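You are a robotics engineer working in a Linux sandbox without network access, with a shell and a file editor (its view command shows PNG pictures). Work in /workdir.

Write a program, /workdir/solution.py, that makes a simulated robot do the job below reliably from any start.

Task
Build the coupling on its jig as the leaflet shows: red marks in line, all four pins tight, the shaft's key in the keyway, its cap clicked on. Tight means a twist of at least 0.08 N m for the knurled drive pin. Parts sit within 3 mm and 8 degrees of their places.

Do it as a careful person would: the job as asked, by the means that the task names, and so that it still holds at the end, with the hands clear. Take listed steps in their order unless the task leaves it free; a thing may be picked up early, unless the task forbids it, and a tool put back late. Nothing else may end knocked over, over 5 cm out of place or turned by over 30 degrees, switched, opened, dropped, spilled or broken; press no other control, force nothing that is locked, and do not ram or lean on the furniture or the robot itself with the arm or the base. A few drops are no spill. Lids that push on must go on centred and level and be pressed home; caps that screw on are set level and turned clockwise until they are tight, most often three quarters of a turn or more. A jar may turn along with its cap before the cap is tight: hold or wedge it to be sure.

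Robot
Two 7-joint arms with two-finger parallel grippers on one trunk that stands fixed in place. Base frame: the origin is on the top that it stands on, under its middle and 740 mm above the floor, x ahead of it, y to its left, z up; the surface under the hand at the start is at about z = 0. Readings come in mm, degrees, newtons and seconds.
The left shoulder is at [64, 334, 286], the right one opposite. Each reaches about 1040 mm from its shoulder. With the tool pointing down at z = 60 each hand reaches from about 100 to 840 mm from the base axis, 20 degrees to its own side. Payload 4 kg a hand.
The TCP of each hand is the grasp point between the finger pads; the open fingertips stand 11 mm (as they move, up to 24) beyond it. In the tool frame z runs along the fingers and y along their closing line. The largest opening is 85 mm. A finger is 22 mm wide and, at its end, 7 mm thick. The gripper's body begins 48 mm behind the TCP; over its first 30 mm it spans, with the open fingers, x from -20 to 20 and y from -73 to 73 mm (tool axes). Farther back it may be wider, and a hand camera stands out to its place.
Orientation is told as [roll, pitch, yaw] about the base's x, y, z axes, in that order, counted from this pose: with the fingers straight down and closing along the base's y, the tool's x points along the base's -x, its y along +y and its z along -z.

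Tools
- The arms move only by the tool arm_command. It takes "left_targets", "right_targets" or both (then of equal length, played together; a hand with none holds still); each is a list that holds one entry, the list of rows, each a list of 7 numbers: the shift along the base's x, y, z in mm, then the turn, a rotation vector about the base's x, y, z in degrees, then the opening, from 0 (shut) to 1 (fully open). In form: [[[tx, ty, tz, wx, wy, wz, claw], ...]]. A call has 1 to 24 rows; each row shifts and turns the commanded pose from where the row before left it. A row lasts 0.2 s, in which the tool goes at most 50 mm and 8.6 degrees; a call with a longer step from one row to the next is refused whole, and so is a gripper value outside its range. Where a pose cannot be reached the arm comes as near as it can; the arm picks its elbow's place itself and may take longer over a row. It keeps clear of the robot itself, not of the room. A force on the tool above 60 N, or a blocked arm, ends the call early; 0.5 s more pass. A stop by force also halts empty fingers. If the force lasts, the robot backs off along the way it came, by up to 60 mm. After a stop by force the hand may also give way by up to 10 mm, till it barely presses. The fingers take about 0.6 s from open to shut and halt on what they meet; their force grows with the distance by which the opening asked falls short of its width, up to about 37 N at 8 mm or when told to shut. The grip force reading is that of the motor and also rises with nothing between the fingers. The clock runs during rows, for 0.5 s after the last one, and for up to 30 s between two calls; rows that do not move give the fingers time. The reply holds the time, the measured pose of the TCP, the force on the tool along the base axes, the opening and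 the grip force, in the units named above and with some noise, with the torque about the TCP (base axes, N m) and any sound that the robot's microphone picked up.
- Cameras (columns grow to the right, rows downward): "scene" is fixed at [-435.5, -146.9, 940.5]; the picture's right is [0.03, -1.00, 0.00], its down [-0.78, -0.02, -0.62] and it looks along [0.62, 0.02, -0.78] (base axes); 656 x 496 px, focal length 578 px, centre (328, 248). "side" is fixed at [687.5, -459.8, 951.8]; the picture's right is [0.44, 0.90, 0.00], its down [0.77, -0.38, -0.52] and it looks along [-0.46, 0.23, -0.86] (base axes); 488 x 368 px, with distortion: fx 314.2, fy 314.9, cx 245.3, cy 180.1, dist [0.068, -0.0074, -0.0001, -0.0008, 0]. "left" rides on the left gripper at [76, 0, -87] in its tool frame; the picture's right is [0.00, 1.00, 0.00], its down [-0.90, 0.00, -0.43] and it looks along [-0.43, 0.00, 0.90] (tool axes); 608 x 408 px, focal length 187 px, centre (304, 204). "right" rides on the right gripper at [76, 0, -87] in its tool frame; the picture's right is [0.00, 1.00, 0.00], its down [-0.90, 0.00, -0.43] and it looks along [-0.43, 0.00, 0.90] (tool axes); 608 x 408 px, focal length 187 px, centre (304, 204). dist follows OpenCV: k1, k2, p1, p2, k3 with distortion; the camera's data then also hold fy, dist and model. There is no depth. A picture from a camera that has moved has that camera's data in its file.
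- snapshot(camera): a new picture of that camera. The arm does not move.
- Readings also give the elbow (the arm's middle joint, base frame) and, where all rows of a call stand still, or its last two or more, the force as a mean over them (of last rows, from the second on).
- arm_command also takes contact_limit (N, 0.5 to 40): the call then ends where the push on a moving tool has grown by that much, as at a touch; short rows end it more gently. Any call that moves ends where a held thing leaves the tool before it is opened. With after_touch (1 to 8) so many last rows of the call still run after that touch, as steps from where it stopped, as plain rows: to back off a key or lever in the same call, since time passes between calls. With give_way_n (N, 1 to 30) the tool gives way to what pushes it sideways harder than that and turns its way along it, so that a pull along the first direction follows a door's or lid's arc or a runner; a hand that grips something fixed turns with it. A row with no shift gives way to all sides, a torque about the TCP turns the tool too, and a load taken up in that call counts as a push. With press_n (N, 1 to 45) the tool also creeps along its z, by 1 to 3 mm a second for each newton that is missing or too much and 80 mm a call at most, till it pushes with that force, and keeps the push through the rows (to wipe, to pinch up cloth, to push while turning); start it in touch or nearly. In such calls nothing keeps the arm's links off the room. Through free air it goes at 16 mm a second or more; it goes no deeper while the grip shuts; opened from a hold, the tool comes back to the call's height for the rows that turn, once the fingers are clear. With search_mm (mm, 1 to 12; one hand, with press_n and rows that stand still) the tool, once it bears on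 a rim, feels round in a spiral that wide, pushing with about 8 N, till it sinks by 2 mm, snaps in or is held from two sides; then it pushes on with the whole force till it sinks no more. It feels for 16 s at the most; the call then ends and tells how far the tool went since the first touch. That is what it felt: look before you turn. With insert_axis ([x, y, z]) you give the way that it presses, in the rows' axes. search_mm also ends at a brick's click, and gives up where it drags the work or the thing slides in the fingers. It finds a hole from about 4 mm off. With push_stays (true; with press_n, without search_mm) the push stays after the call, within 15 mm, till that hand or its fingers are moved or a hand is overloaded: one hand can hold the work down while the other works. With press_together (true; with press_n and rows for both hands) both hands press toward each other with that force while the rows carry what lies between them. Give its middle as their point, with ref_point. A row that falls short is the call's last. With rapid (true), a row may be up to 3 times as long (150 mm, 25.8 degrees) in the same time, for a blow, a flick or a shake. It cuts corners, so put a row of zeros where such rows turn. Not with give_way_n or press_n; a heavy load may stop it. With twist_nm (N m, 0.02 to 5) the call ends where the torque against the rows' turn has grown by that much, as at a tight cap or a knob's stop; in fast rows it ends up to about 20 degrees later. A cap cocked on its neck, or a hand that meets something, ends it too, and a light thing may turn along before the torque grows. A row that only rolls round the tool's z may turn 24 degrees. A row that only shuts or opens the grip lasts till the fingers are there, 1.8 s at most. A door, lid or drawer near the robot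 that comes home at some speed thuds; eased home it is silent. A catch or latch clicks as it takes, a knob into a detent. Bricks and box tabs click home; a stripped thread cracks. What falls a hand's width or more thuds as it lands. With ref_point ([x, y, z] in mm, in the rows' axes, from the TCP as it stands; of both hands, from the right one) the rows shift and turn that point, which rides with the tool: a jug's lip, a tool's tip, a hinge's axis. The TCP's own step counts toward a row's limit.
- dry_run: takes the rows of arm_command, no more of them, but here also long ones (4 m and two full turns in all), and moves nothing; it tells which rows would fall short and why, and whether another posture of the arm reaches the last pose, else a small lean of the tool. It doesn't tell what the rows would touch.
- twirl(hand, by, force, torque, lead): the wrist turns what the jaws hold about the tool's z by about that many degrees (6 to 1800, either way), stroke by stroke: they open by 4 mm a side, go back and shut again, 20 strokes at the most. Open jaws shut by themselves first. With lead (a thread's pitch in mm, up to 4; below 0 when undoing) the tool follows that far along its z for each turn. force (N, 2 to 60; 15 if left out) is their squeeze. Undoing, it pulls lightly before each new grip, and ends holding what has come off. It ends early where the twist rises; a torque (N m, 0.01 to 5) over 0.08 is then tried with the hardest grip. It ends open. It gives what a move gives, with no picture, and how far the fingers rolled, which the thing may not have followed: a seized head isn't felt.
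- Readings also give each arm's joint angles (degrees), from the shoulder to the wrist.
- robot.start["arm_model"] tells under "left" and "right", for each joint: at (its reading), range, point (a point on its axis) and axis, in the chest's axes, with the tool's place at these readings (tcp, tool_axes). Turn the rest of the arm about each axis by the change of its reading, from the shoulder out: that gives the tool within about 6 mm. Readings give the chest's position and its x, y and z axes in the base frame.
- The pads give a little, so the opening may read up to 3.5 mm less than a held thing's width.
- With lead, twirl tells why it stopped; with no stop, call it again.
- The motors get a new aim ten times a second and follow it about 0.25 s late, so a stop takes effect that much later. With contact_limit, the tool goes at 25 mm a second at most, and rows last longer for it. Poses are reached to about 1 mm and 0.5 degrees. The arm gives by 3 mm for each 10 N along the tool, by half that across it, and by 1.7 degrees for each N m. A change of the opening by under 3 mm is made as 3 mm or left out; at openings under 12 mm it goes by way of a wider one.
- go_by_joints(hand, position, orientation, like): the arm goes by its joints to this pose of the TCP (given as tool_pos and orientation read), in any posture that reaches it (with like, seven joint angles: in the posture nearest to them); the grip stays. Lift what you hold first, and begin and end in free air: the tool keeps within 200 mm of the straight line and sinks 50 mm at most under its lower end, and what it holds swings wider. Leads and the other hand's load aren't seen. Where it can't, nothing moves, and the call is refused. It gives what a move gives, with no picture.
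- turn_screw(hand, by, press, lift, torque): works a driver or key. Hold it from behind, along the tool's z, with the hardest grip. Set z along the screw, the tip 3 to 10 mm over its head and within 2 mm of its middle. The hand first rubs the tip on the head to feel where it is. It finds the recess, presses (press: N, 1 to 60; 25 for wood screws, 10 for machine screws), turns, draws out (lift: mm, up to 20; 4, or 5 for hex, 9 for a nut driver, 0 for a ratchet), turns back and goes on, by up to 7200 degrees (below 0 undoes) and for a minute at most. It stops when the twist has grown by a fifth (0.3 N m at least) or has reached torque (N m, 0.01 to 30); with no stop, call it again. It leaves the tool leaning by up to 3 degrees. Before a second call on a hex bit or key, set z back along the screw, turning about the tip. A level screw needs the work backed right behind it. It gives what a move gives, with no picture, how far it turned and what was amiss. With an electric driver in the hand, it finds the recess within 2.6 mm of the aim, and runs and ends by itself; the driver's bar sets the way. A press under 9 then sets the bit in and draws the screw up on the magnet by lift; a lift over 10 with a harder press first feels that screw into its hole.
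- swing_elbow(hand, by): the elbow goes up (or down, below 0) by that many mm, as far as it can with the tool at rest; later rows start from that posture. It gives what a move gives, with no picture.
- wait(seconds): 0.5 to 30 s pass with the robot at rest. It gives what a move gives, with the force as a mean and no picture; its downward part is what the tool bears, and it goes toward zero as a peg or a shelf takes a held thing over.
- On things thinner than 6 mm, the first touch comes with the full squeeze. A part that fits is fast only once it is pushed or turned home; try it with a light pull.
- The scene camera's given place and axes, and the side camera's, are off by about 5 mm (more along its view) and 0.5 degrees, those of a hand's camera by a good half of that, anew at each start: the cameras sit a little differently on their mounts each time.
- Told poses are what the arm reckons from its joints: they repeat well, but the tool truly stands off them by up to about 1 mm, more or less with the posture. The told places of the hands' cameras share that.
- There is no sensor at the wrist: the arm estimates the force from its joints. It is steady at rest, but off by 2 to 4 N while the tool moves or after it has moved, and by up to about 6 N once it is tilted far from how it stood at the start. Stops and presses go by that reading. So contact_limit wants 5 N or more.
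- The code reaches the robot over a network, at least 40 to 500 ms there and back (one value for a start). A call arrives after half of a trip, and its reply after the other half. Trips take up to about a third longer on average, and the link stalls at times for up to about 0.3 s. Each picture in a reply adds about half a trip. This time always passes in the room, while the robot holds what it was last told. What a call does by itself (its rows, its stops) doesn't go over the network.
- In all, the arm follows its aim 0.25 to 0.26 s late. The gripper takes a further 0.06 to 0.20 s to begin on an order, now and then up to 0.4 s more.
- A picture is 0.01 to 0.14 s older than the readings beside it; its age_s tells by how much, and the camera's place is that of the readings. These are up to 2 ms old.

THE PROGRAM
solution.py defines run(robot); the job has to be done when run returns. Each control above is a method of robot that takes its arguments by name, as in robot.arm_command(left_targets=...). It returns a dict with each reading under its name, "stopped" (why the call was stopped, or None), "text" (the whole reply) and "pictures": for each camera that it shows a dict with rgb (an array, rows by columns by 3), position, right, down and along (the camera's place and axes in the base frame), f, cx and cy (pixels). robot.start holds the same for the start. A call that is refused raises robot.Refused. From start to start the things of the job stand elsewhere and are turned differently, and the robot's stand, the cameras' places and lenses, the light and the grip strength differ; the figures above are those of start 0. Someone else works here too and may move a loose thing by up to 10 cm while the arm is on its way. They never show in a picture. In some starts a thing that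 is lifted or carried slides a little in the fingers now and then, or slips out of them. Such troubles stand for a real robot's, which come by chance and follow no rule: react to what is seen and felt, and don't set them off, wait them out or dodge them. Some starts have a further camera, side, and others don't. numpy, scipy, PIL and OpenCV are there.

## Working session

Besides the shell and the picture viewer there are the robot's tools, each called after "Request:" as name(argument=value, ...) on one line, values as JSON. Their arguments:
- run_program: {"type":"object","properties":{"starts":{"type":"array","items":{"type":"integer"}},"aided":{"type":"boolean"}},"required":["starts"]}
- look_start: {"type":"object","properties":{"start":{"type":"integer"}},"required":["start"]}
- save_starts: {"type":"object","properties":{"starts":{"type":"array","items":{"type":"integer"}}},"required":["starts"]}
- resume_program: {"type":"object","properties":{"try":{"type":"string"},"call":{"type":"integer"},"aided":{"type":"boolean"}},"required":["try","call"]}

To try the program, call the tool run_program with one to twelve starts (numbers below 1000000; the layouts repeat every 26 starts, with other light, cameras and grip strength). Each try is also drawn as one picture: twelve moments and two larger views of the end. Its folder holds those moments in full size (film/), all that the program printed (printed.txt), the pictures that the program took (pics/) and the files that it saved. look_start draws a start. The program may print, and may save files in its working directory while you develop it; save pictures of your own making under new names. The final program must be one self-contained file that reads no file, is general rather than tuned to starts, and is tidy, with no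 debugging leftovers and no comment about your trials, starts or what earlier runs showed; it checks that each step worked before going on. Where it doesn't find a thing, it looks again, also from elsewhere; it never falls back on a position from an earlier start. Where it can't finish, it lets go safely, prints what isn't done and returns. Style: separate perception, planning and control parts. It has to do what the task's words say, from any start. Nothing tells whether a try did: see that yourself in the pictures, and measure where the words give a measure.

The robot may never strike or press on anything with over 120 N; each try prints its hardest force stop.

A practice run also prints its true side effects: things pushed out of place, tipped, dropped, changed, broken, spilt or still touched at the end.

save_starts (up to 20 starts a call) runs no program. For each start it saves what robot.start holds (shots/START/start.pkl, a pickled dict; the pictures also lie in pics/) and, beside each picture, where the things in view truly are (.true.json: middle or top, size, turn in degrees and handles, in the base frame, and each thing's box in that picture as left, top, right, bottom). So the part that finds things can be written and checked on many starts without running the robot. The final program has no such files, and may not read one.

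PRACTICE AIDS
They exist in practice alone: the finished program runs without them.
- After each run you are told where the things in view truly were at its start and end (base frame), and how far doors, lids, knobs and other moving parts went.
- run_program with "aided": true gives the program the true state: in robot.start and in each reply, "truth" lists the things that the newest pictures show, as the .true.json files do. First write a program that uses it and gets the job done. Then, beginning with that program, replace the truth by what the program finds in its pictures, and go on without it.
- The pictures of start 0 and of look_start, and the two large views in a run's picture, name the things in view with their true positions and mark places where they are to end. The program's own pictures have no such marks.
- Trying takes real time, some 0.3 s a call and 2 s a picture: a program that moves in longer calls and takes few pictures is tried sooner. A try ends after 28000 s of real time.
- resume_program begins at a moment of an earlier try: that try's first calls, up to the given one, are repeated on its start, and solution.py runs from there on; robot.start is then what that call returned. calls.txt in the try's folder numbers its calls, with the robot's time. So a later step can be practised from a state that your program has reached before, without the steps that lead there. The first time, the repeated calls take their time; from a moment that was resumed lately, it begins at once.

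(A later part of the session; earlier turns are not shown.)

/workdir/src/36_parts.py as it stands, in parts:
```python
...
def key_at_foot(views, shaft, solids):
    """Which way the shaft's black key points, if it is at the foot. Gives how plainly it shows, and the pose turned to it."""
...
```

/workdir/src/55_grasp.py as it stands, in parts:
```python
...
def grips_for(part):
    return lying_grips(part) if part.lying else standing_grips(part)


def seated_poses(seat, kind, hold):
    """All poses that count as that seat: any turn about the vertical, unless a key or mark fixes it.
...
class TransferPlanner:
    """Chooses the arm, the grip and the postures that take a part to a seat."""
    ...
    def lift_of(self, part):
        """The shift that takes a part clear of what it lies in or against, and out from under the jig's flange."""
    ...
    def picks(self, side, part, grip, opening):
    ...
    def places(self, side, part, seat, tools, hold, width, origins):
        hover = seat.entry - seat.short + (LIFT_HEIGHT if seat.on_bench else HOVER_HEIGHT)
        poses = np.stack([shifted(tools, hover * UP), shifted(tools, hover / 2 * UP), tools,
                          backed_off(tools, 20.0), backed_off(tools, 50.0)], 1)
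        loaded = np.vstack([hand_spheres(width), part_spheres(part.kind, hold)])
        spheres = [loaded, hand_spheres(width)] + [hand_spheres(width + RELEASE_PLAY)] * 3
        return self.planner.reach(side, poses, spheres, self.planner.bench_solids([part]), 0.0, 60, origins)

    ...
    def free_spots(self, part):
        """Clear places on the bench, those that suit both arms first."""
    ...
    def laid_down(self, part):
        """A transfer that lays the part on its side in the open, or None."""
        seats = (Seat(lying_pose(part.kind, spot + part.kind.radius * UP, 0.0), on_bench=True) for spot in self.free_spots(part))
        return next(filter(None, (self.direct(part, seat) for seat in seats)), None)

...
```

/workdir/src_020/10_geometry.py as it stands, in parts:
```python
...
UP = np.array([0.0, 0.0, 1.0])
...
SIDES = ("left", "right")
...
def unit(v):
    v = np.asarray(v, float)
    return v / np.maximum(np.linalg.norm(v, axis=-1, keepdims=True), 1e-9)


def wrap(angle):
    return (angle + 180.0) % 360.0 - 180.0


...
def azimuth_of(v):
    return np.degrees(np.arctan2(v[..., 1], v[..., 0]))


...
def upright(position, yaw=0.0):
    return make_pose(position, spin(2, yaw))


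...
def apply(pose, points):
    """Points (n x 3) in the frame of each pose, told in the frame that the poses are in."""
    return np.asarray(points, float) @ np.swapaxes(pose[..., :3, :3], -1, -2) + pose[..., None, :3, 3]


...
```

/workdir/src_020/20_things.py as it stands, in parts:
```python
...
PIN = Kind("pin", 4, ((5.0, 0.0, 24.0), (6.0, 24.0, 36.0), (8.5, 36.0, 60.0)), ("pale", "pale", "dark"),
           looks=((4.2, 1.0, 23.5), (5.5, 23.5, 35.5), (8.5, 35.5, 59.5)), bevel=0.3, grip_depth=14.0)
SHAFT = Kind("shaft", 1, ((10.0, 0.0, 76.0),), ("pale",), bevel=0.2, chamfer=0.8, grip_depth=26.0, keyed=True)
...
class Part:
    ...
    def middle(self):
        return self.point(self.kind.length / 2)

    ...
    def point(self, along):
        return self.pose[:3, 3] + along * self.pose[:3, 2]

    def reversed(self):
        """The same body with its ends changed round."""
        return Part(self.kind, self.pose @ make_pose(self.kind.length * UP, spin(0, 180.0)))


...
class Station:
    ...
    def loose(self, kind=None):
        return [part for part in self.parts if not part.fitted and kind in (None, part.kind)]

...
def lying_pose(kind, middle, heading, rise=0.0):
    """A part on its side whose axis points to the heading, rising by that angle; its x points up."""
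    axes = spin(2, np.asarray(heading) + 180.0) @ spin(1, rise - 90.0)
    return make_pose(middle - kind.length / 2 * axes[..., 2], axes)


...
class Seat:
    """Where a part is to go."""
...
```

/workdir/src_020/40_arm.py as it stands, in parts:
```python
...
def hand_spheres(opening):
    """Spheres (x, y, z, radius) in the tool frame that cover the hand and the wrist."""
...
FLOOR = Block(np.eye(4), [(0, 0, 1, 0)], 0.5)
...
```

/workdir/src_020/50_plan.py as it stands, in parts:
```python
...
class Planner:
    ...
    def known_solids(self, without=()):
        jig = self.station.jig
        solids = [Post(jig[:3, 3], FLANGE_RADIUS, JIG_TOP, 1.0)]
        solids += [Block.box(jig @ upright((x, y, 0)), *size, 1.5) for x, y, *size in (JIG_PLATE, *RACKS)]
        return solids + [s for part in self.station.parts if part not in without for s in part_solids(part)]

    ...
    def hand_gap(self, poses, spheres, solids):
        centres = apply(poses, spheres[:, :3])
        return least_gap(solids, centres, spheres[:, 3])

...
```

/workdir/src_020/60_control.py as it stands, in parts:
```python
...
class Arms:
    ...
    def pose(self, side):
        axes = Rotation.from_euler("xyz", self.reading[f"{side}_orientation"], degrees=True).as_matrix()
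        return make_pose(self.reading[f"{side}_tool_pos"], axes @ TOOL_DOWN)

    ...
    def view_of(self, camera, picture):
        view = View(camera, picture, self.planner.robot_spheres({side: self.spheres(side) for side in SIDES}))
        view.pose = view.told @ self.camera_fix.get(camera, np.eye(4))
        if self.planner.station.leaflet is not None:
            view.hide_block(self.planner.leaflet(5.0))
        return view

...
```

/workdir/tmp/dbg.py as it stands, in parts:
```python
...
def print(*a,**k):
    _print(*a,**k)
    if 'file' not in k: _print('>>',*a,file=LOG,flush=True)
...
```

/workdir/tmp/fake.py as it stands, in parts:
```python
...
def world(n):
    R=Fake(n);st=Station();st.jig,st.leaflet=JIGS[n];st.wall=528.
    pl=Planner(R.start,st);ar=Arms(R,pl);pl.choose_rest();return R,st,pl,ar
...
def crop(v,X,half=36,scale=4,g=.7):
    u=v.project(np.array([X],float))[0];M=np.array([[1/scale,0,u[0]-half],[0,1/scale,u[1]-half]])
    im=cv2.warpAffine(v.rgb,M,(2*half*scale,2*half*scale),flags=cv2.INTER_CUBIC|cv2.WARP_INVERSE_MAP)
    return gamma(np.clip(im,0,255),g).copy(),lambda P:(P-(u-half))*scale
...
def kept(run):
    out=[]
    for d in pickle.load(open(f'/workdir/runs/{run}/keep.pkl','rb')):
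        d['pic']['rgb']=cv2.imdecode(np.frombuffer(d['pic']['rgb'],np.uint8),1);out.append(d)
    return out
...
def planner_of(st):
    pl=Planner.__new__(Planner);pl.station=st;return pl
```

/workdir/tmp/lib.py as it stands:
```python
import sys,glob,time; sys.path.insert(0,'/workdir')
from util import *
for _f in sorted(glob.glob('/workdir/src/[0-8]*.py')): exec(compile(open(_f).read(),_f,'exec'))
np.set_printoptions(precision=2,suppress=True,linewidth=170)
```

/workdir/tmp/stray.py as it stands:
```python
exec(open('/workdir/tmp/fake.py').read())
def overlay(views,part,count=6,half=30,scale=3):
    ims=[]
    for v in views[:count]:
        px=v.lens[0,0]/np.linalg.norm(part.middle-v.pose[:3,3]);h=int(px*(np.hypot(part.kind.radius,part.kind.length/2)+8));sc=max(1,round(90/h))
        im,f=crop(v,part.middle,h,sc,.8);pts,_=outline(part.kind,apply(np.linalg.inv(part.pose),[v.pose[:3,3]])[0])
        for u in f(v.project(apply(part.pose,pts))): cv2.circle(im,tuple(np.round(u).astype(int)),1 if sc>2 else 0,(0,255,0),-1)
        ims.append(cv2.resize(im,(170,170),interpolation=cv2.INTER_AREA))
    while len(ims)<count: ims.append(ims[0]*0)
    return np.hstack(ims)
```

```bash
cd /workdir && awk '/STEP put in the shaft/,0' runs/024_start3/log.txt | grep  "TRANSFER\|stray\|spots\|>>\|seat\|left the" | cut -c1-190 | head -24; grep -B14 "did not go in" runs/024_start25/log.txt | cut -c1-250 | head -11;  cat > tmp/t32.py <<'E'
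exec(open('/workdir/tmp/stray.py').read())
K=[d for d in kept('024_start3') if d['by']=='confirm' and d['n']>491][:12]
ims=[]
for d in K:
    v,st=view_of(d);t=[t for t in d['truth'] if 'keyed' in t['name']][0];sh=st.loose(SHAFT)[0]
    P=upright(np.array(t['centre'])-38*UP,t['yaw']-90);S=planner_of(st).known_solids([sh]);s,p=key_at_foot([v],P,S)
    print(d['n'],'cam az rel key',round(wrap(azimuth_of(v.pose[:3,3]-P[:3,3])-t['yaw']+90)),'elev',round(np.degrees(np.arcsin(unit(v.pose[:3,3]-P[:3,3]-14*UP)[2]))),'score %.2f'%s,round(wrap(azimuth_of(p[:3,0])-t['yaw']+90)))
    ims.append(crop(v,P[:3,3]+30*UP,45,2,1.)[0])
while len(ims)<12: ims.append(ims[0]*0)
cv2.imwrite('tmp/o.png',np.vstack([np.hstack(ims[:6]),np.hstack(ims[6:])])[...,::-1].astype(np.uint8))
E
python3 tmp/t32.py
```

```text
TRANSFER shaft [ 251.1 -143.2   38. ] left stage 0 0 20.0 40.0 0.4 [ 67.8  36.8   0.   88.    0.   55.3 -75.3] [ 58.6  33.6   0.  104.2   0.   42.3 -96.1]
TRANSFER shaft [290.8 -47.6  38. ] left  0 0 20.0 40.0 1.2 [ 58.4  29.5   0.  102.    0.   48.5  66.2] [65.1 53.7  0.  42.3  0.  84.  62.3]
   533 1695.1 <genexpr> go_by l  [389.1, -176.0, 194.7] [-1.8, -0.6, -3.1] 0.0 ['stopped (left hand): the held thing left the tool; the commanded pose is now the measured ']
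>> put in the shaft, key in the keyway: the left arm was stopped on its way: stopped (left hand): the held thing left the tool; the commanded pose is now the measured one
     seat shaft 0.16 False err [ -53.8 -144.9  109.3] tilt 0/90 yaw -89
     spots [array([ 396.5, -126. ,    0. ]), array([ 345.5, -339. ,    0. ]), array([ 417.5, -435. ,    0. ])]
     stray shaft at [ 396.5 -126.    26. ] [554, 556, 558, 560] sure 0.51 [ 386.2 -117.9   10.8] err [ 0.2 -0.9  1.8] tilt 91/90 4s
>> The shaft was found again.
TRANSFER shaft [ 386.3 -117.8   10. ] right stage 45 -45 20.0 40.0 1.8 [  0.6  54.4   0.   86.1 -30.4  77.1 153. ] [ 66.3  44.9   0.  104.5  41.2  65.4  28.3]
>> put in the shaft, key in the keyway: no way to bring a shaft to its place
     spots [array([ 409.8, -275.7,    0. ]), array([ 250.8, -254.7,    0. ]), array([ 379.8, -113.7,    0. ])]
     stray shaft at [ 409.8 -275.7   26. ] [603, 605, 608, 611] sure 0.07 [ 389.2 -298.7   43.4] err [  11.2 -191.7    5.4] tilt 152/180 4s
     stray shaft at [ 250.8 -254.7   26. ] [616, 619, 622, 624] sure 0.06 [ 266.3 -256.2   45.3] err [-111.7 -149.2    7.3] tilt 178/180 5s
     stray shaft at [ 379.8 -113.7   26. ] [628, 630, 632, 634] sure 0.05 [ 380.1 -117.5   47.5] err [  2.1 -10.5   9.5] tilt 22/180 4s
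     spots [array([247.8, 324.3,   0. ]), array([292.8, 282.3,   0. ]), array([ 409.8, -272.7,    0. ])]
     spots [array([235.8, 333.3,   0. ]), array([1081.8, -518.7,    0. ]), array([280.8, 291.3,   0. ])]
>> The shaft was not found.
>> put in the shaft, key in the keyway: no shaft is in sight
     seat shaft 0.24 False err [ -45.8 -154.9   80.3] tilt 0/180 yaw -46
     spots [array([ 343. , -338.6,    0. ]), array([382. , -89.6,   0. ]), array([  73. , -479.6,    0. ])]
     stray shaft at [ 343.  -338.6   26. ] [722, 725, 728, 731] sure 0.04 [ 331.1 -322.8   50.4] err [ -46.9 -215.8   12.4] tilt 62/180 4s
     stray shaft at [382.  -89.6  26. ] [734, 736, 738, 740] sure 0.08 [ 386.2 -111.4   42.4] err [ 8.2 -4.4  4.4] tilt 162/180 4s
     stray shaft at [  73.  -479.6   26. ] [744, 747, 750, 752] sure 0.06 [  49.1 -497.3   14.4] err [-328.9 -390.3  -23.6] tilt 123/180 3s
     stray shaft at [ 332.5 -262.1  110. ] [698, 700, 702, 704] sure 0.12 [ 360.  -230.3   92.2] err [ -18.  -123.3   54.2] tilt 85/180 5s
   216 525.4 move arm_c r {'contact_limit': 6.0} [341.6, -323.6, 129.4] [0.4, 1.5, 1.4] 17.2 ['stopped in row 12 (right hand): the force on the tool changed by as much as was asked; the']
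   217 526.7 move arm_c r {'contact_limit': 6.0} [341.7, -323.8, 129.5] [1.3, 1.6, 2.1] 17.2 ['stopped in row 4 (right hand): the force on the tool changed by as much as was asked; the ']
   218 536.4 insert arm_c r {'press_n': 9.0, 'insert_axis': [0, 0, -1], 'search_mm': 5.0} [340.2, -327.5, 117.9] [2.8, 3.8, 0.6] 17.2 ['the right tool went since the first touch: [-1.6, -3.9, -11.4]', 'stopped in row 8 (right hand): it sank and bears
   219 538.6 move arm_c r  [340.5, -327.7, 158.4] [1.7, 1.4, -4.3] 17.2 
   220 539.7 carry_out wait r {'seconds': 0.5} [340.4, -327.5, 158.4] [1.7, 1.4, -4.1] 17.2 
   221 554.8 <genexpr> go_by r  [305.7, -384.4, 158.5] [2.1, 1.2, -2.0] 17.2 
   222 557.2 <genexpr> go_by r  [460.9, -375.6, 70.1] [1.3, 1.4, -0.7] 17.2 
   223 562.2 <genexpr> go_by r  [521.7, -398.5, 45.0] [0.7, 2.6, -0.9] 17.2 
   224 565.0 <genexpr> go_by r  [589.8, -418.1, 47.4] [-1.4, 2.7, -2.2] 17.2 
   225 566.4 move arm_c r {'contact_limit': 7.0} [589.9, -417.8, 38.5] [0.5, 2.0, -2.5] 17.2 
   226 568.6 move arm_c r {'contact_limit': 6.0} [590.5, -417.3, 29.4] [-0.2, 0.8, -0.5] 17.2 ['stopped in row 8 (right hand): the force on the tool changed by as much as was asked; the ']
493 cam az rel key 94 elev 55 score 0.09 137
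495 cam az rel key -162 elev 55 score 0.09 -133
497 cam az rel key -57 elev 55 score 0.22 -16
499 cam az rel key 50 elev 55 score 0.36 10
501 cam az rel key 153 elev 55 score 0.07 160
503 cam az rel key -102 elev 55 score 0.08 -109
506 cam az rel key 175 elev 69 score 0.05 -133
520 cam az rel key 162 elev 55 score 0.12 -157
522 cam az rel key -94 elev 55 score 0.09 -115
524 cam az rel key 12 elev 55 score 0.61 -1
527 cam az rel key 9 elev 70 score 0.47 -1
565 cam az rel key 180 elev 66 score 0.24 -116
```

View /workdir/tmp/o.png

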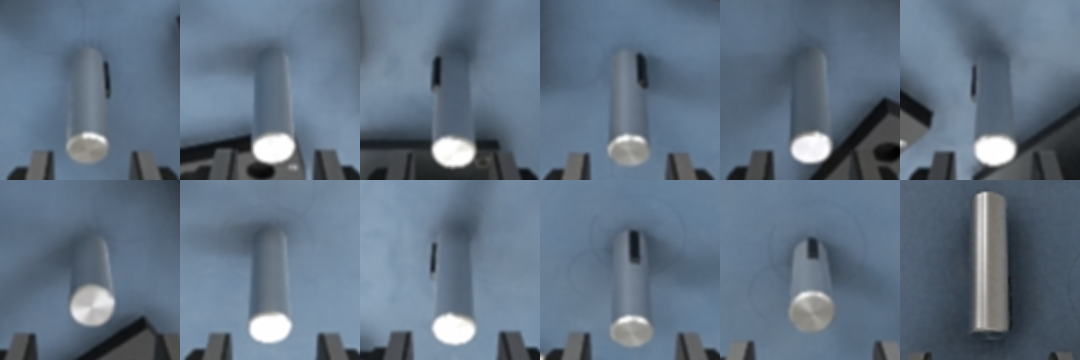

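```bash
cd /workdir && cat > tmp/t33.py <<'E'
exec(open('/workdir/tmp/fake.py').read())
def setup(run,n,call):
    d=[d for d in kept(run) if d['n']<=call][-1];R,st,pl,ar=world(n);_,s=view_of(d);st.parts=s.parts;st.surveyed=True;return st,pl,TransferPlanner(pl),d
if __name__=='__main__':
    st,pl,tp,d=setup('024_start3',3,585);p=st.loose(SHAFT)[0];print(d['n'],d['by'],p.middle,p.tilt)
    p.pose=Part(SHAFT,upright(p.middle*(1,1,0))).reversed().pose
    t=time.time();x=tp.laid_down(p);print(x and x.cost,time.time()-t)
    spot=tp.free_spots(p)[0];seat=Seat(lying_pose(SHAFT, spot + 10 * UP, 0.0), on_bench=True)
    for g in grips_for(p):
        hold=np.linalg.inv(g.poses[0])@p.pose;tool=seated_poses(seat,SHAFT,hold)[0]@np.linalg.inv(hold);print(round(g.cost*8),tool[:3,2],tool[:3,1],tool[2,3])
E
python3 tmp/t33.py; grep -n -B3 "no way" runs/024_start3/log.txt runs/024_start6/log.txt | cut -c1-190;  grep -A30 "no way" runs/024_start6/log.txt | grep TRANSFER
```

```text
581 confirm [ 374.69 -106.49   38.  ] 0.0
None 31.57949423789978
0 [ 1. -0. -0.] [-0.  0. -1.] 9.999999999999998
12 [ 0.98 -0.   -0.21] [ 0.  1. -0.] 13.012951727308003
12 [ 0.98 -0.   -0.21] [-0. -1. -0.] 13.012951727307996
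25 [ 0.91 -0.   -0.42] [ 0.  1. -0.] 16.89303552587615
24 [ 0.91 -0.   -0.41] [-0. -1. -0.] 16.58235842587643
38 [ 0.79 -0.   -0.62] [-0.  1.  0.] 19.35917129178126
38 [ 0.79 -0.   -0.62] [-0. -1. -0.] 19.359171291781315
50 [ 0.64 -0.   -0.77] [ 0.  1. -0.] 19.521338060118865
62 [ 0.47  0.   -0.88] [-0.  1. -0.] 18.304582013780106
runs/024_start3/log.txt-693-   590 1851.0 <genexpr> go_by l  [408.8, -107.1, 134.6] [-2.9, -2.0, -1.4] 9.9 
runs/024_start3/log.txt-694-   591 look left confirm
runs/024_start3/log.txt-695-     refine shaft 0.71 err [-2.7  0.8  0. ] tilt 180/180
runs/024_start3/log.txt:696:>> put in the shaft, key in the keyway: no way to bring a shaft to its place
--
runs/024_start6/log.txt-385-   320 905.2 set_opening arm_c l  [291.0, 330.3, 106.1] [0.9, 0.5, 0.0] 26.4 
runs/024_start6/log.txt-386-   321 906.8 move arm_c l  [315.3, 370.4, 123.4] [-0.4, -1.0, -0.9] 26.4 
runs/024_start6/log.txt-387-STEP put in pin 4 after call 321
runs/024_start6/log.txt:388:>> put in pin 4: no way to bring a pin to its place
```

```bash
cd /workdir && cat > tmp/t34.py <<'E'
__name__='x';exec(open('/workdir/tmp/t33.py').read())
st,pl,tp,d=setup('024_start3',3,591);p=st.loose(SHAFT)[0];print(d['n'],d['by'],p.middle,p.tilt)
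spots=tp.free_spots(p);print(spots[:3]);seat=Seat(lying_pose(SHAFT, spots[0] + 10 * UP, 0.0), on_bench=True)
for g in grips_for(p)[3:]:
  for side in SIDES:
    P=tp.picks(side,p,g,40.);n=None
    if P:
        hold=np.linalg.inv(g.poses[P[0].index])@p.pose;tools=seated_poses(seat,SHAFT,hold)@np.linalg.inv(hold);n=len(tp.places(side,p,seat,tools,hold,20.,P[0].joints))
        n=n,[round(pl.hand_gap(tools[:1],hand_spheres(w),[FLOOR])[0],1) for w in (20,29)]
    print(round(g.cost*8),side,len(P),n)
st,pl,tp,d=setup('024_start6',6,321)
for p in st.loose(PIN): print(p.middle,p.tilt,p.at_rest,azimuth_of(p.pose[:3,2]),apply(np.linalg.inv(st.jig),[p.point(0),p.point(60)]),tp.lift_of(p),[sum(len(tp.picks(s,p,g,g.width+pl_)) for g in grips_for(p) for s in SIDES) for pl_ in (20,7)])
E
python3 tmp/t34.py; grep -A70 "no way" runs/024_start6/log.txt | grep "TRANSFER"
```

```text
591 confirm [ 375.85 -107.05   38.  ] 180.0
[array([346.54, -77.75,   0.  ]), array([289.97, -21.18,   0.  ]), array([ 403.11, -134.32,    0.  ])]
25 left 48 (0, [np.float64(-40.2), np.float64(-40.2)])
25 right 48 (0, [np.float64(-40.2), np.float64(-40.2)])
24 left 39 (0, [np.float64(-7.6), np.float64(-7.6)])
24 right 39 (0, [np.float64(-7.6), np.float64(-7.6)])
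38 left 24 (0, [np.float64(-7.9), np.float64(-7.9)])
38 right 29 (0, [np.float64(-7.9), np.float64(-7.9)])
38 left 17 (0, [np.float64(-4.4), np.float64(-4.1)])
38 right 20 (0, [np.float64(-4.4), np.float64(-4.1)])
50 left 15 (0, [np.float64(-6.3), np.float64(-5.9)])
50 right 22 (0, [np.float64(-6.3), np.float64(-5.9)])
62 left 7 (0, [np.float64(-8.6), np.float64(-8.1)])
62 right 16 (0, [np.float64(-8.6), np.float64(-8.1)])
[196.85 309.37   8.5 ] 90.0 True -90.45304372327558 [[ 52.91 -59.37   8.5 ]
 [ 53.38   0.63   8.5 ]] [-23.97   1.63  20.  ] [0, 0]
TRANSFER pin [140.8 197.1   8.5] right stage 0 0 17.0 37.0 3.3 [  82.8   44.4    0.    82.8    0.    52.7 -127.9] [  54.8   35.4    0.   114.7    0.    29.8 -144.8]
TRANSFER pin [289.6 -21.    8.5] right  45 -45 17.0 37.0 3.7 [  78.1   66.2   21.9   58.3   -0.1   98.3 -151.2] [ 54.8  49.6   0.   74.4 -52.9  61.3 -69.2]
TRANSFER pin [295.9 -20.    8.5] right  45 -45 17.0 37.0 3.2 [  77.9   66.4   21.9   57.8    0.5   98.3 -150.4] [ 55.   48.7   0.   76.4 -53.9  59.4 -69.3]
```

```bash
cd /workdir && grep "TRANSFER pin\|refine pin\|STEP put in pin\|>>" runs/024_start6/log.txt | cut -c1-110 | head -24; cat > tmp/t35.py <<'E'
exec(open('/workdir/tmp/stray.py').read())
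last=None
for d in kept('024_start6'):
    P=[tuple(Part(PIN,p).middle.round()) for n,p,f in d['parts'] if n=='pin' and not f]
    if P!=last: print(d['n'],d['by'],np.array(P).tolist())
    last=P
E
python3 tmp/t35.py | head
```

```text
STEP put in pin 1 after call 184
TRANSFER pin [271.5  72.9   8.5] right  22 -68 17.0 37.0 3.7 [  81.    54.7   24.5   69.1  -10.2   79.4 -149.6
     refine pin 0.63 err [ 0.7 -1.5 -0.5] tilt 90/90
>> put in pin 1: the flange does not seem to sit as it did
>> The flange was found again.
TRANSFER pin [ -6.7 104.7   8.5] right  45 -45 17.0 37.0 4.0 [ 66.2  54.7   0.   84.6 -35.7  75.  147.5] [  64
     refine pin 0.57 err [ 1.7 -1.3 -0.5] tilt 90/90
STEP put in pin 2 after call 241
TRANSFER pin [140.3 197.7   8.5] right stage 0 0 17.0 37.0 3.3 [  82.9   44.4    0.    82.8    0.    52.8 -126
     refine pin 0.52 err [ 1.4 -1.3 -0.5] tilt 90/90
     refine pin 0.54 err [ 1.3 -1.2 -0.5] tilt 90/90
     refine pin 0.29 err [56.1 44.4 -0.5] tilt 90/90
     refine pin 0.33 err [79.6  8.9 -0.5] tilt 90/90
     refine pin 0.93 err [-22.1  61.4 -76.5] tilt 90/0
TRANSFER pin [120.1 109.    8.5] right stage 0 0 17.0 37.0 1.9 [ 83.1  35.9   0.  101.4   0.   42.8  25.3] [ 5
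     refine pin 0.47 err [ 1.1 -1.8 -0.5] tilt 90/90
     refine pin 0.49 err [ 1.1 -1.8 -0.5] tilt 90/90
     refine pin 0.55 err [ 1.1 -0.9 -0.5] tilt 90/90
TRANSFER pin [289.6 -41.    8.5] right  45 -45 17.0 37.0 1.9 [  78.4   63.7   22.4   65.6    0.4   93.5 -150.6
     refine pin 0.50 err [ 1.3  0.4 -0.5] tilt 90/90
     refine pin 0.52 err [ 1.3  0.6 -0.5] tilt 90/90
STEP put in pin 3 after call 278
TRANSFER pin [271.7  72.5   8.5] right stage 22 22 17.0 37.0 2.9 [ 79.4  33.2  37.2 124.7 -76.9  34.4 109.2] [
     refine pin 0.59 err [ 0.9 -2.8 -0.5] tilt 90/90
4 look_from []
61 confirm [[-7.0, 105.0, 8.0], [271.0, 73.0, 8.0], [140.0, 198.0, 8.0], [120.0, 109.0, 8.0]]
202 see_coupling [[-7.0, 105.0, 8.0], [140.0, 198.0, 8.0], [120.0, 109.0, 8.0]]
214 look_from [[-7.0, 105.0, 8.0], [140.0, 198.0, 8.0], [120.0, 109.0, 8.0], [272.0, 72.0, 8.0]]
236 see_coupling [[140.0, 198.0, 8.0], [120.0, 109.0, 8.0], [272.0, 72.0, 8.0]]
248 confirm [[197.0, 309.0, 8.0], [120.0, 109.0, 8.0], [272.0, 72.0, 8.0]]
262 confirm [[197.0, 309.0, 8.0], [272.0, 72.0, 8.0], [290.0, -41.0, 8.0]]
273 see_coupling [[197.0, 309.0, 8.0], [272.0, 72.0, 8.0]]
285 confirm [[197.0, 309.0, 8.0], [276.0, 71.0, 8.0]]
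305 confirm [[197.0, 309.0, 8.0], [290.0, 59.0, 8.0]]
```

```bash
cd /workdir && ls && wc -l src/*.py && cat build.sh && cat src/00_doc.py src/10_geometry.py src/20_things.py
```

```text
build.sh
pics
res.sh
runs
shots
solution.py
src
src_018
src_020
start0
tmp
util.py
     6 src/00_doc.py
    93 src/10_geometry.py
   156 src/20_things.py
   213 src/30_vision.py
   142 src/35_edges.py
   123 src/36_parts.py
   152 src/37_strays.py
   188 src/40_arm.py
   204 src/50_plan.py
   129 src/52_path.py
   240 src/55_grasp.py
   128 src/60_control.py
   218 src/70_look.py
   295 src/80_job.py
  2287 total
#!/bin/bash
# usage: build.sh [extra files...]
cd /workdir; cat src/[0-8]*.py "$@" > solution.py
"""Builds the pin and bush coupling on its jig, following the leaflet.

The cameras find the jig and the loose parts. One arm at a time then looks at a part closely, picks it up, carries it
low over the bench and feels it into its seat. A part that has moved, slipped or fallen over is searched for, set
right on the bench and fitted afresh.
"""
from contextlib import suppress
from dataclasses import dataclass, field

import cv2
import numpy as np
from scipy.ndimage import map_coordinates
from scipy.optimize import least_squares
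from scipy.sparse.csgraph import dijkstra
from scipy.spatial.transform import Rotation

# ======================================================================================
# Geometry helpers (mm and degrees; a pose is a 4 x 4 matrix)
# ======================================================================================

UP = np.array([0.0, 0.0, 1.0])
TOOL_DOWN = np.diag([-1.0, 1.0, -1.0])
SIDES = ("left", "right")


def other_side(side):
    return SIDES[side == SIDES[0]]


def unit(v):
    v = np.asarray(v, float)
    return v / np.maximum(np.linalg.norm(v, axis=-1, keepdims=True), 1e-9)


def wrap(angle):
    return (angle + 180.0) % 360.0 - 180.0


def direction(azimuth):
    a = np.radians(azimuth)
    return np.stack([np.cos(a), np.sin(a), np.zeros_like(a)], -1)


def azimuth_of(v):
    return np.degrees(np.arctan2(v[..., 1], v[..., 0]))


def spin(axis, angle):
    """Rotation matrices about the coordinate axis with that index."""
    a = np.radians(np.asarray(angle, float))
    i, j = (axis + 1) % 3, (axis + 2) % 3
    m = np.zeros(a.shape + (3, 3))
    m[..., axis, axis] = 1.0
    m[..., i, i] = m[..., j, j] = np.cos(a)
    m[..., j, i] = np.sin(a)
    m[..., i, j] = -np.sin(a)
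    return m


def make_pose(position=(0, 0, 0), axes=np.eye(3)):
    position = np.asarray(position, float)
    pose = np.zeros(np.broadcast_shapes(position.shape[:-1], axes.shape[:-2]) + (4, 4))
    pose[..., :3, :3], pose[..., :3, 3], pose[..., 3, 3] = axes, position, 1.0
    return pose


def upright(position, yaw=0.0):
    return make_pose(position, spin(2, yaw))


def tool_pose(position, heading, lean=0.0):
    """Jaws level, the hand camera toward the heading, the fingers leaning that way too."""
    return make_pose(position, spin(2, np.asarray(heading) + 180.0) @ spin(1, lean) @ TOOL_DOWN)


def shifted(pose, shift):
    return make_pose(pose[..., :3, 3] + shift, pose[..., :3, :3])


def backed_off(pose, distance):
    return shifted(pose, -distance * pose[..., :3, 2])


def apply(pose, points):
    """Points (n x 3) in the frame of each pose, told in the frame that the poses are in."""
    return np.asarray(points, float) @ np.swapaxes(pose[..., :3, :3], -1, -2) + pose[..., None, :3, 3]


def turn_between(start, end):
    return Rotation.from_matrix(end[:3, :3] @ start[:3, :3].T).as_rotvec(degrees=True)


def circle(radius, z=0.0, count=24, centre=(0.0, 0.0)):
    return radius * direction(np.arange(count) * 360.0 / count) + [centre[0], centre[1], z]


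def grid(*axes):
    return np.stack(np.meshgrid(*axes, indexing="ij"), -1).reshape(-1, len(axes)).astype(float)


# ======================================================================================
# The work station and the parts
# ======================================================================================

# The jig's frame: origin on the bench under the fixed flange, x toward its red mark.
JIG_TOP = 62.3
FLANGE_RADIUS = 60.0
FLANGE_PLATE = 12.0
HUB_RADIUS = 20.5
HOLES = 44.0 * direction(np.array([45.0, 135.0, 225.0, 315.0]))
JIG_PLATE = (0.0, 0.0, 124.0, 156.0, 10.0)  # middle x and y, then the size along x, y and z
RACKS = ((55.0, 210.0, 36.0, 176.0, 26.0), (55.0, -200.0, 46.0, 120.0, 14.0))
LEAFLET = (420.0, 193.0, 265.0)  # its frame has x toward the reader

STOCK_DEPTH, STOCK_HEIGHT = 240.0, 135.0  # the strip along the back wall, where boxes stand


@dataclass(frozen=True)
class Kind:
    """A turned part. Its frame has z along its axis from the end that goes in first, x toward its key or mark."""
    name: str
    count: int
    profile: tuple  # cylinders as (radius, from z, to z)
    colours: tuple  # one for each cylinder
    mouths: tuple = ()  # the rims of its holes as (radius, z, x, y)
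    looks: tuple = ()  # its profile as pictures show it, where polished metal mirrors the bench
    bevel: float = 0.0  # how much smaller its rims look
    chamfer: float = 0.0  # how far from its ends they lie
    grip_depth: float = 0.0  # how far the fingertips reach over it when it is taken from above
    keyed: bool = False
    reversible: bool = False

    @property
    def length(self):
        return self.profile[-1][2]

    @property
    def radius(self):
        return max(radius for radius, _, _ in self.profile)

    def radius_at(self, z):
        return max(radius for radius, z0, z1 in self.profile if z0 <= np.clip(z, 0.0, self.length) <= z1)


def bolt_circle(radius, z):
    return tuple((radius, z, x, y) for x, y, _ in HOLES)


JIG = Kind("jig", 1, ((FLANGE_RADIUS, JIG_TOP - 0.5, JIG_TOP),), ("pale",), (*bolt_circle(11.6, JIG_TOP), (10.4, JIG_TOP, 0, 0)))
BUSH = Kind("bush", 4, ((11.0, 0.0, 24.0),), ("orange",), ((5.35, 0.0, 0, 0), (5.35, 24.0, 0, 0)),
            bevel=0.2, chamfer=0.6, grip_depth=10.0, reversible=True)
SPIGOT = Kind("spigot", 1, ((10.0, 0.0, 34.0),), ("pale",), bevel=0.2, chamfer=0.8, grip_depth=15.0, reversible=True)
SPACER = Kind("spacer", 1, ((21.0, 0.0, 10.0),), ("orange",), ((10.5, 0.0, 0, 0), (10.5, 10.0, 0, 0)),
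              bevel=0.4, grip_depth=8.0, reversible=True)
FLANGE = Kind("flange", 1, ((FLANGE_RADIUS, 0.0, FLANGE_PLATE), (HUB_RADIUS, FLANGE_PLATE, 30.0)), ("pale", "pale"),
              (*bolt_circle(6.3, FLANGE_PLATE), (10.1, 30.0, 0, 0)), grip_depth=15.0, keyed=True)
PIN = Kind("pin", 4, ((5.0, 0.0, 24.0), (6.0, 24.0, 36.0), (8.5, 36.0, 60.0)), ("pale", "pale", "dark"),
           looks=((4.2, 1.0, 23.5), (5.5, 23.5, 35.5), (8.5, 35.5, 59.5)), bevel=0.3, grip_depth=14.0)
SHAFT = Kind("shaft", 1, ((10.0, 0.0, 76.0),), ("pale",), bevel=0.2, chamfer=0.8, grip_depth=26.0, keyed=True)
CAP = Kind("cap", 1, ((12.5, 0.0, 18.0),), ("red",), ((10.0, 0.0, 0, 0),), chamfer=1.2, grip_depth=14.0)
KINDS = (FLANGE, SPACER, CAP, BUSH, PIN, SHAFT, SPIGOT)


@dataclass(eq=False)
class Part:
    kind: Kind
    pose: np.ndarray
    fitted: bool = False
    turned: float = 0.0  # how far it has been screwed in

    @property
    def middle(self):
        return self.point(self.kind.length / 2)

    @property
    def tilt(self):
        return np.degrees(np.arccos(np.clip(self.pose[2, 2], -1.0, 1.0)))

    @property
    def lying(self):
        return 40.0 < self.tilt < 140.0

    @property
    def at_rest(self):
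        """Whether it stands or lies the way that such parts are laid out."""
        return abs(self.tilt - 90.0) < 4.0 if self.kind is PIN else self.tilt < 6.0

    def point(self, along):
        return self.pose[:3, 3] + along * self.pose[:3, 2]

    def reversed(self):
        """The same body with its ends changed round."""
        return Part(self.kind, self.pose @ make_pose(self.kind.length * UP, spin(0, 180.0)))


@dataclass
class Station:
    """What is known of the bench."""
    jig: np.ndarray = None
    leaflet: np.ndarray = None
    wall: float = None
    parts: list = field(default_factory=list)
    lost: list = field(default_factory=list)  # parts to look for, as they were last seen
    surveyed: bool = False  # whether the loose parts are where they are listed

    def loose(self, kind=None):
        return [part for part in self.parts if not part.fitted and kind in (None, part.kind)]

    def fitted(self, kind=None):
        return [part for part in self.parts if part.fitted and kind in (None, part.kind)]

    def free_places(self, kind):
        """The places on the jig, in its frame, that still wait for a part of this kind."""
        taken = [apply(np.linalg.inv(self.jig), [part.middle])[0] for part in self.fitted(kind)]
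        return [place for place in (HOLES if kind.count > 1 else np.zeros((1, 3)))
                if all(np.linalg.norm((place - other)[:2]) > 15.0 for other in taken)]

    def coupling_top(self):
        return max([JIG_TOP] + [part.point(part.kind.length)[2] for part in self.fitted()])


def lying_pose(kind, middle, heading, rise=0.0):
    """A part on its side whose axis points to the heading, rising by that angle; its x points up."""
    axes = spin(2, np.asarray(heading) + 180.0) @ spin(1, rise - 90.0)
    return make_pose(middle - kind.length / 2 * axes[..., 2], axes)


def resting_pose(kind, middle, yaw):
    """The usual pose of a loose part on the bench: a pin lies, the others stand."""
    return lying_pose(PIN, (*middle[:2], PIN.radius), yaw) if kind is PIN else upright((*middle[:2], 0.0), yaw)


@dataclass(frozen=True)
class Seat:
    """Where a part is to go."""
    pose: np.ndarray
    entry: float = 0.0  # how far above that pose it meets the mouth of its hole
    short: float = 0.0  # how far above that pose the hand lets go of it
    on_bench: bool = False


# For each kind: the height of its foot over the fixed flange's top, then the seat's entry and short.
SEATS = {BUSH: (-16.0, 16.0, 4.0), SPIGOT: (-16.0, 16.0, 0.0), SPACER: (0.0, 18.0, 0.0), FLANGE: (10.0, 8.0, 0.0),
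         PIN: (-12.3, 34.3, 5.0), SHAFT: (18.0, 22.0, 0.0), CAP: (78.7, 15.3, 1.2)}


def seat_on(jig, kind, place=(0.0, 0.0, 0.0)):
    height, entry, short = SEATS[kind]
    return Seat(jig @ upright(place + (JIG_TOP + height) * UP), entry, short)


def seated_pose(jig, kind, place):
    """Where a part comes to rest once it is let go; a pin stands on its thread until it is turned."""
    seat = seat_on(jig, kind, place)
    return shifted(seat.pose, seat.short * (kind is PIN) * UP)
```

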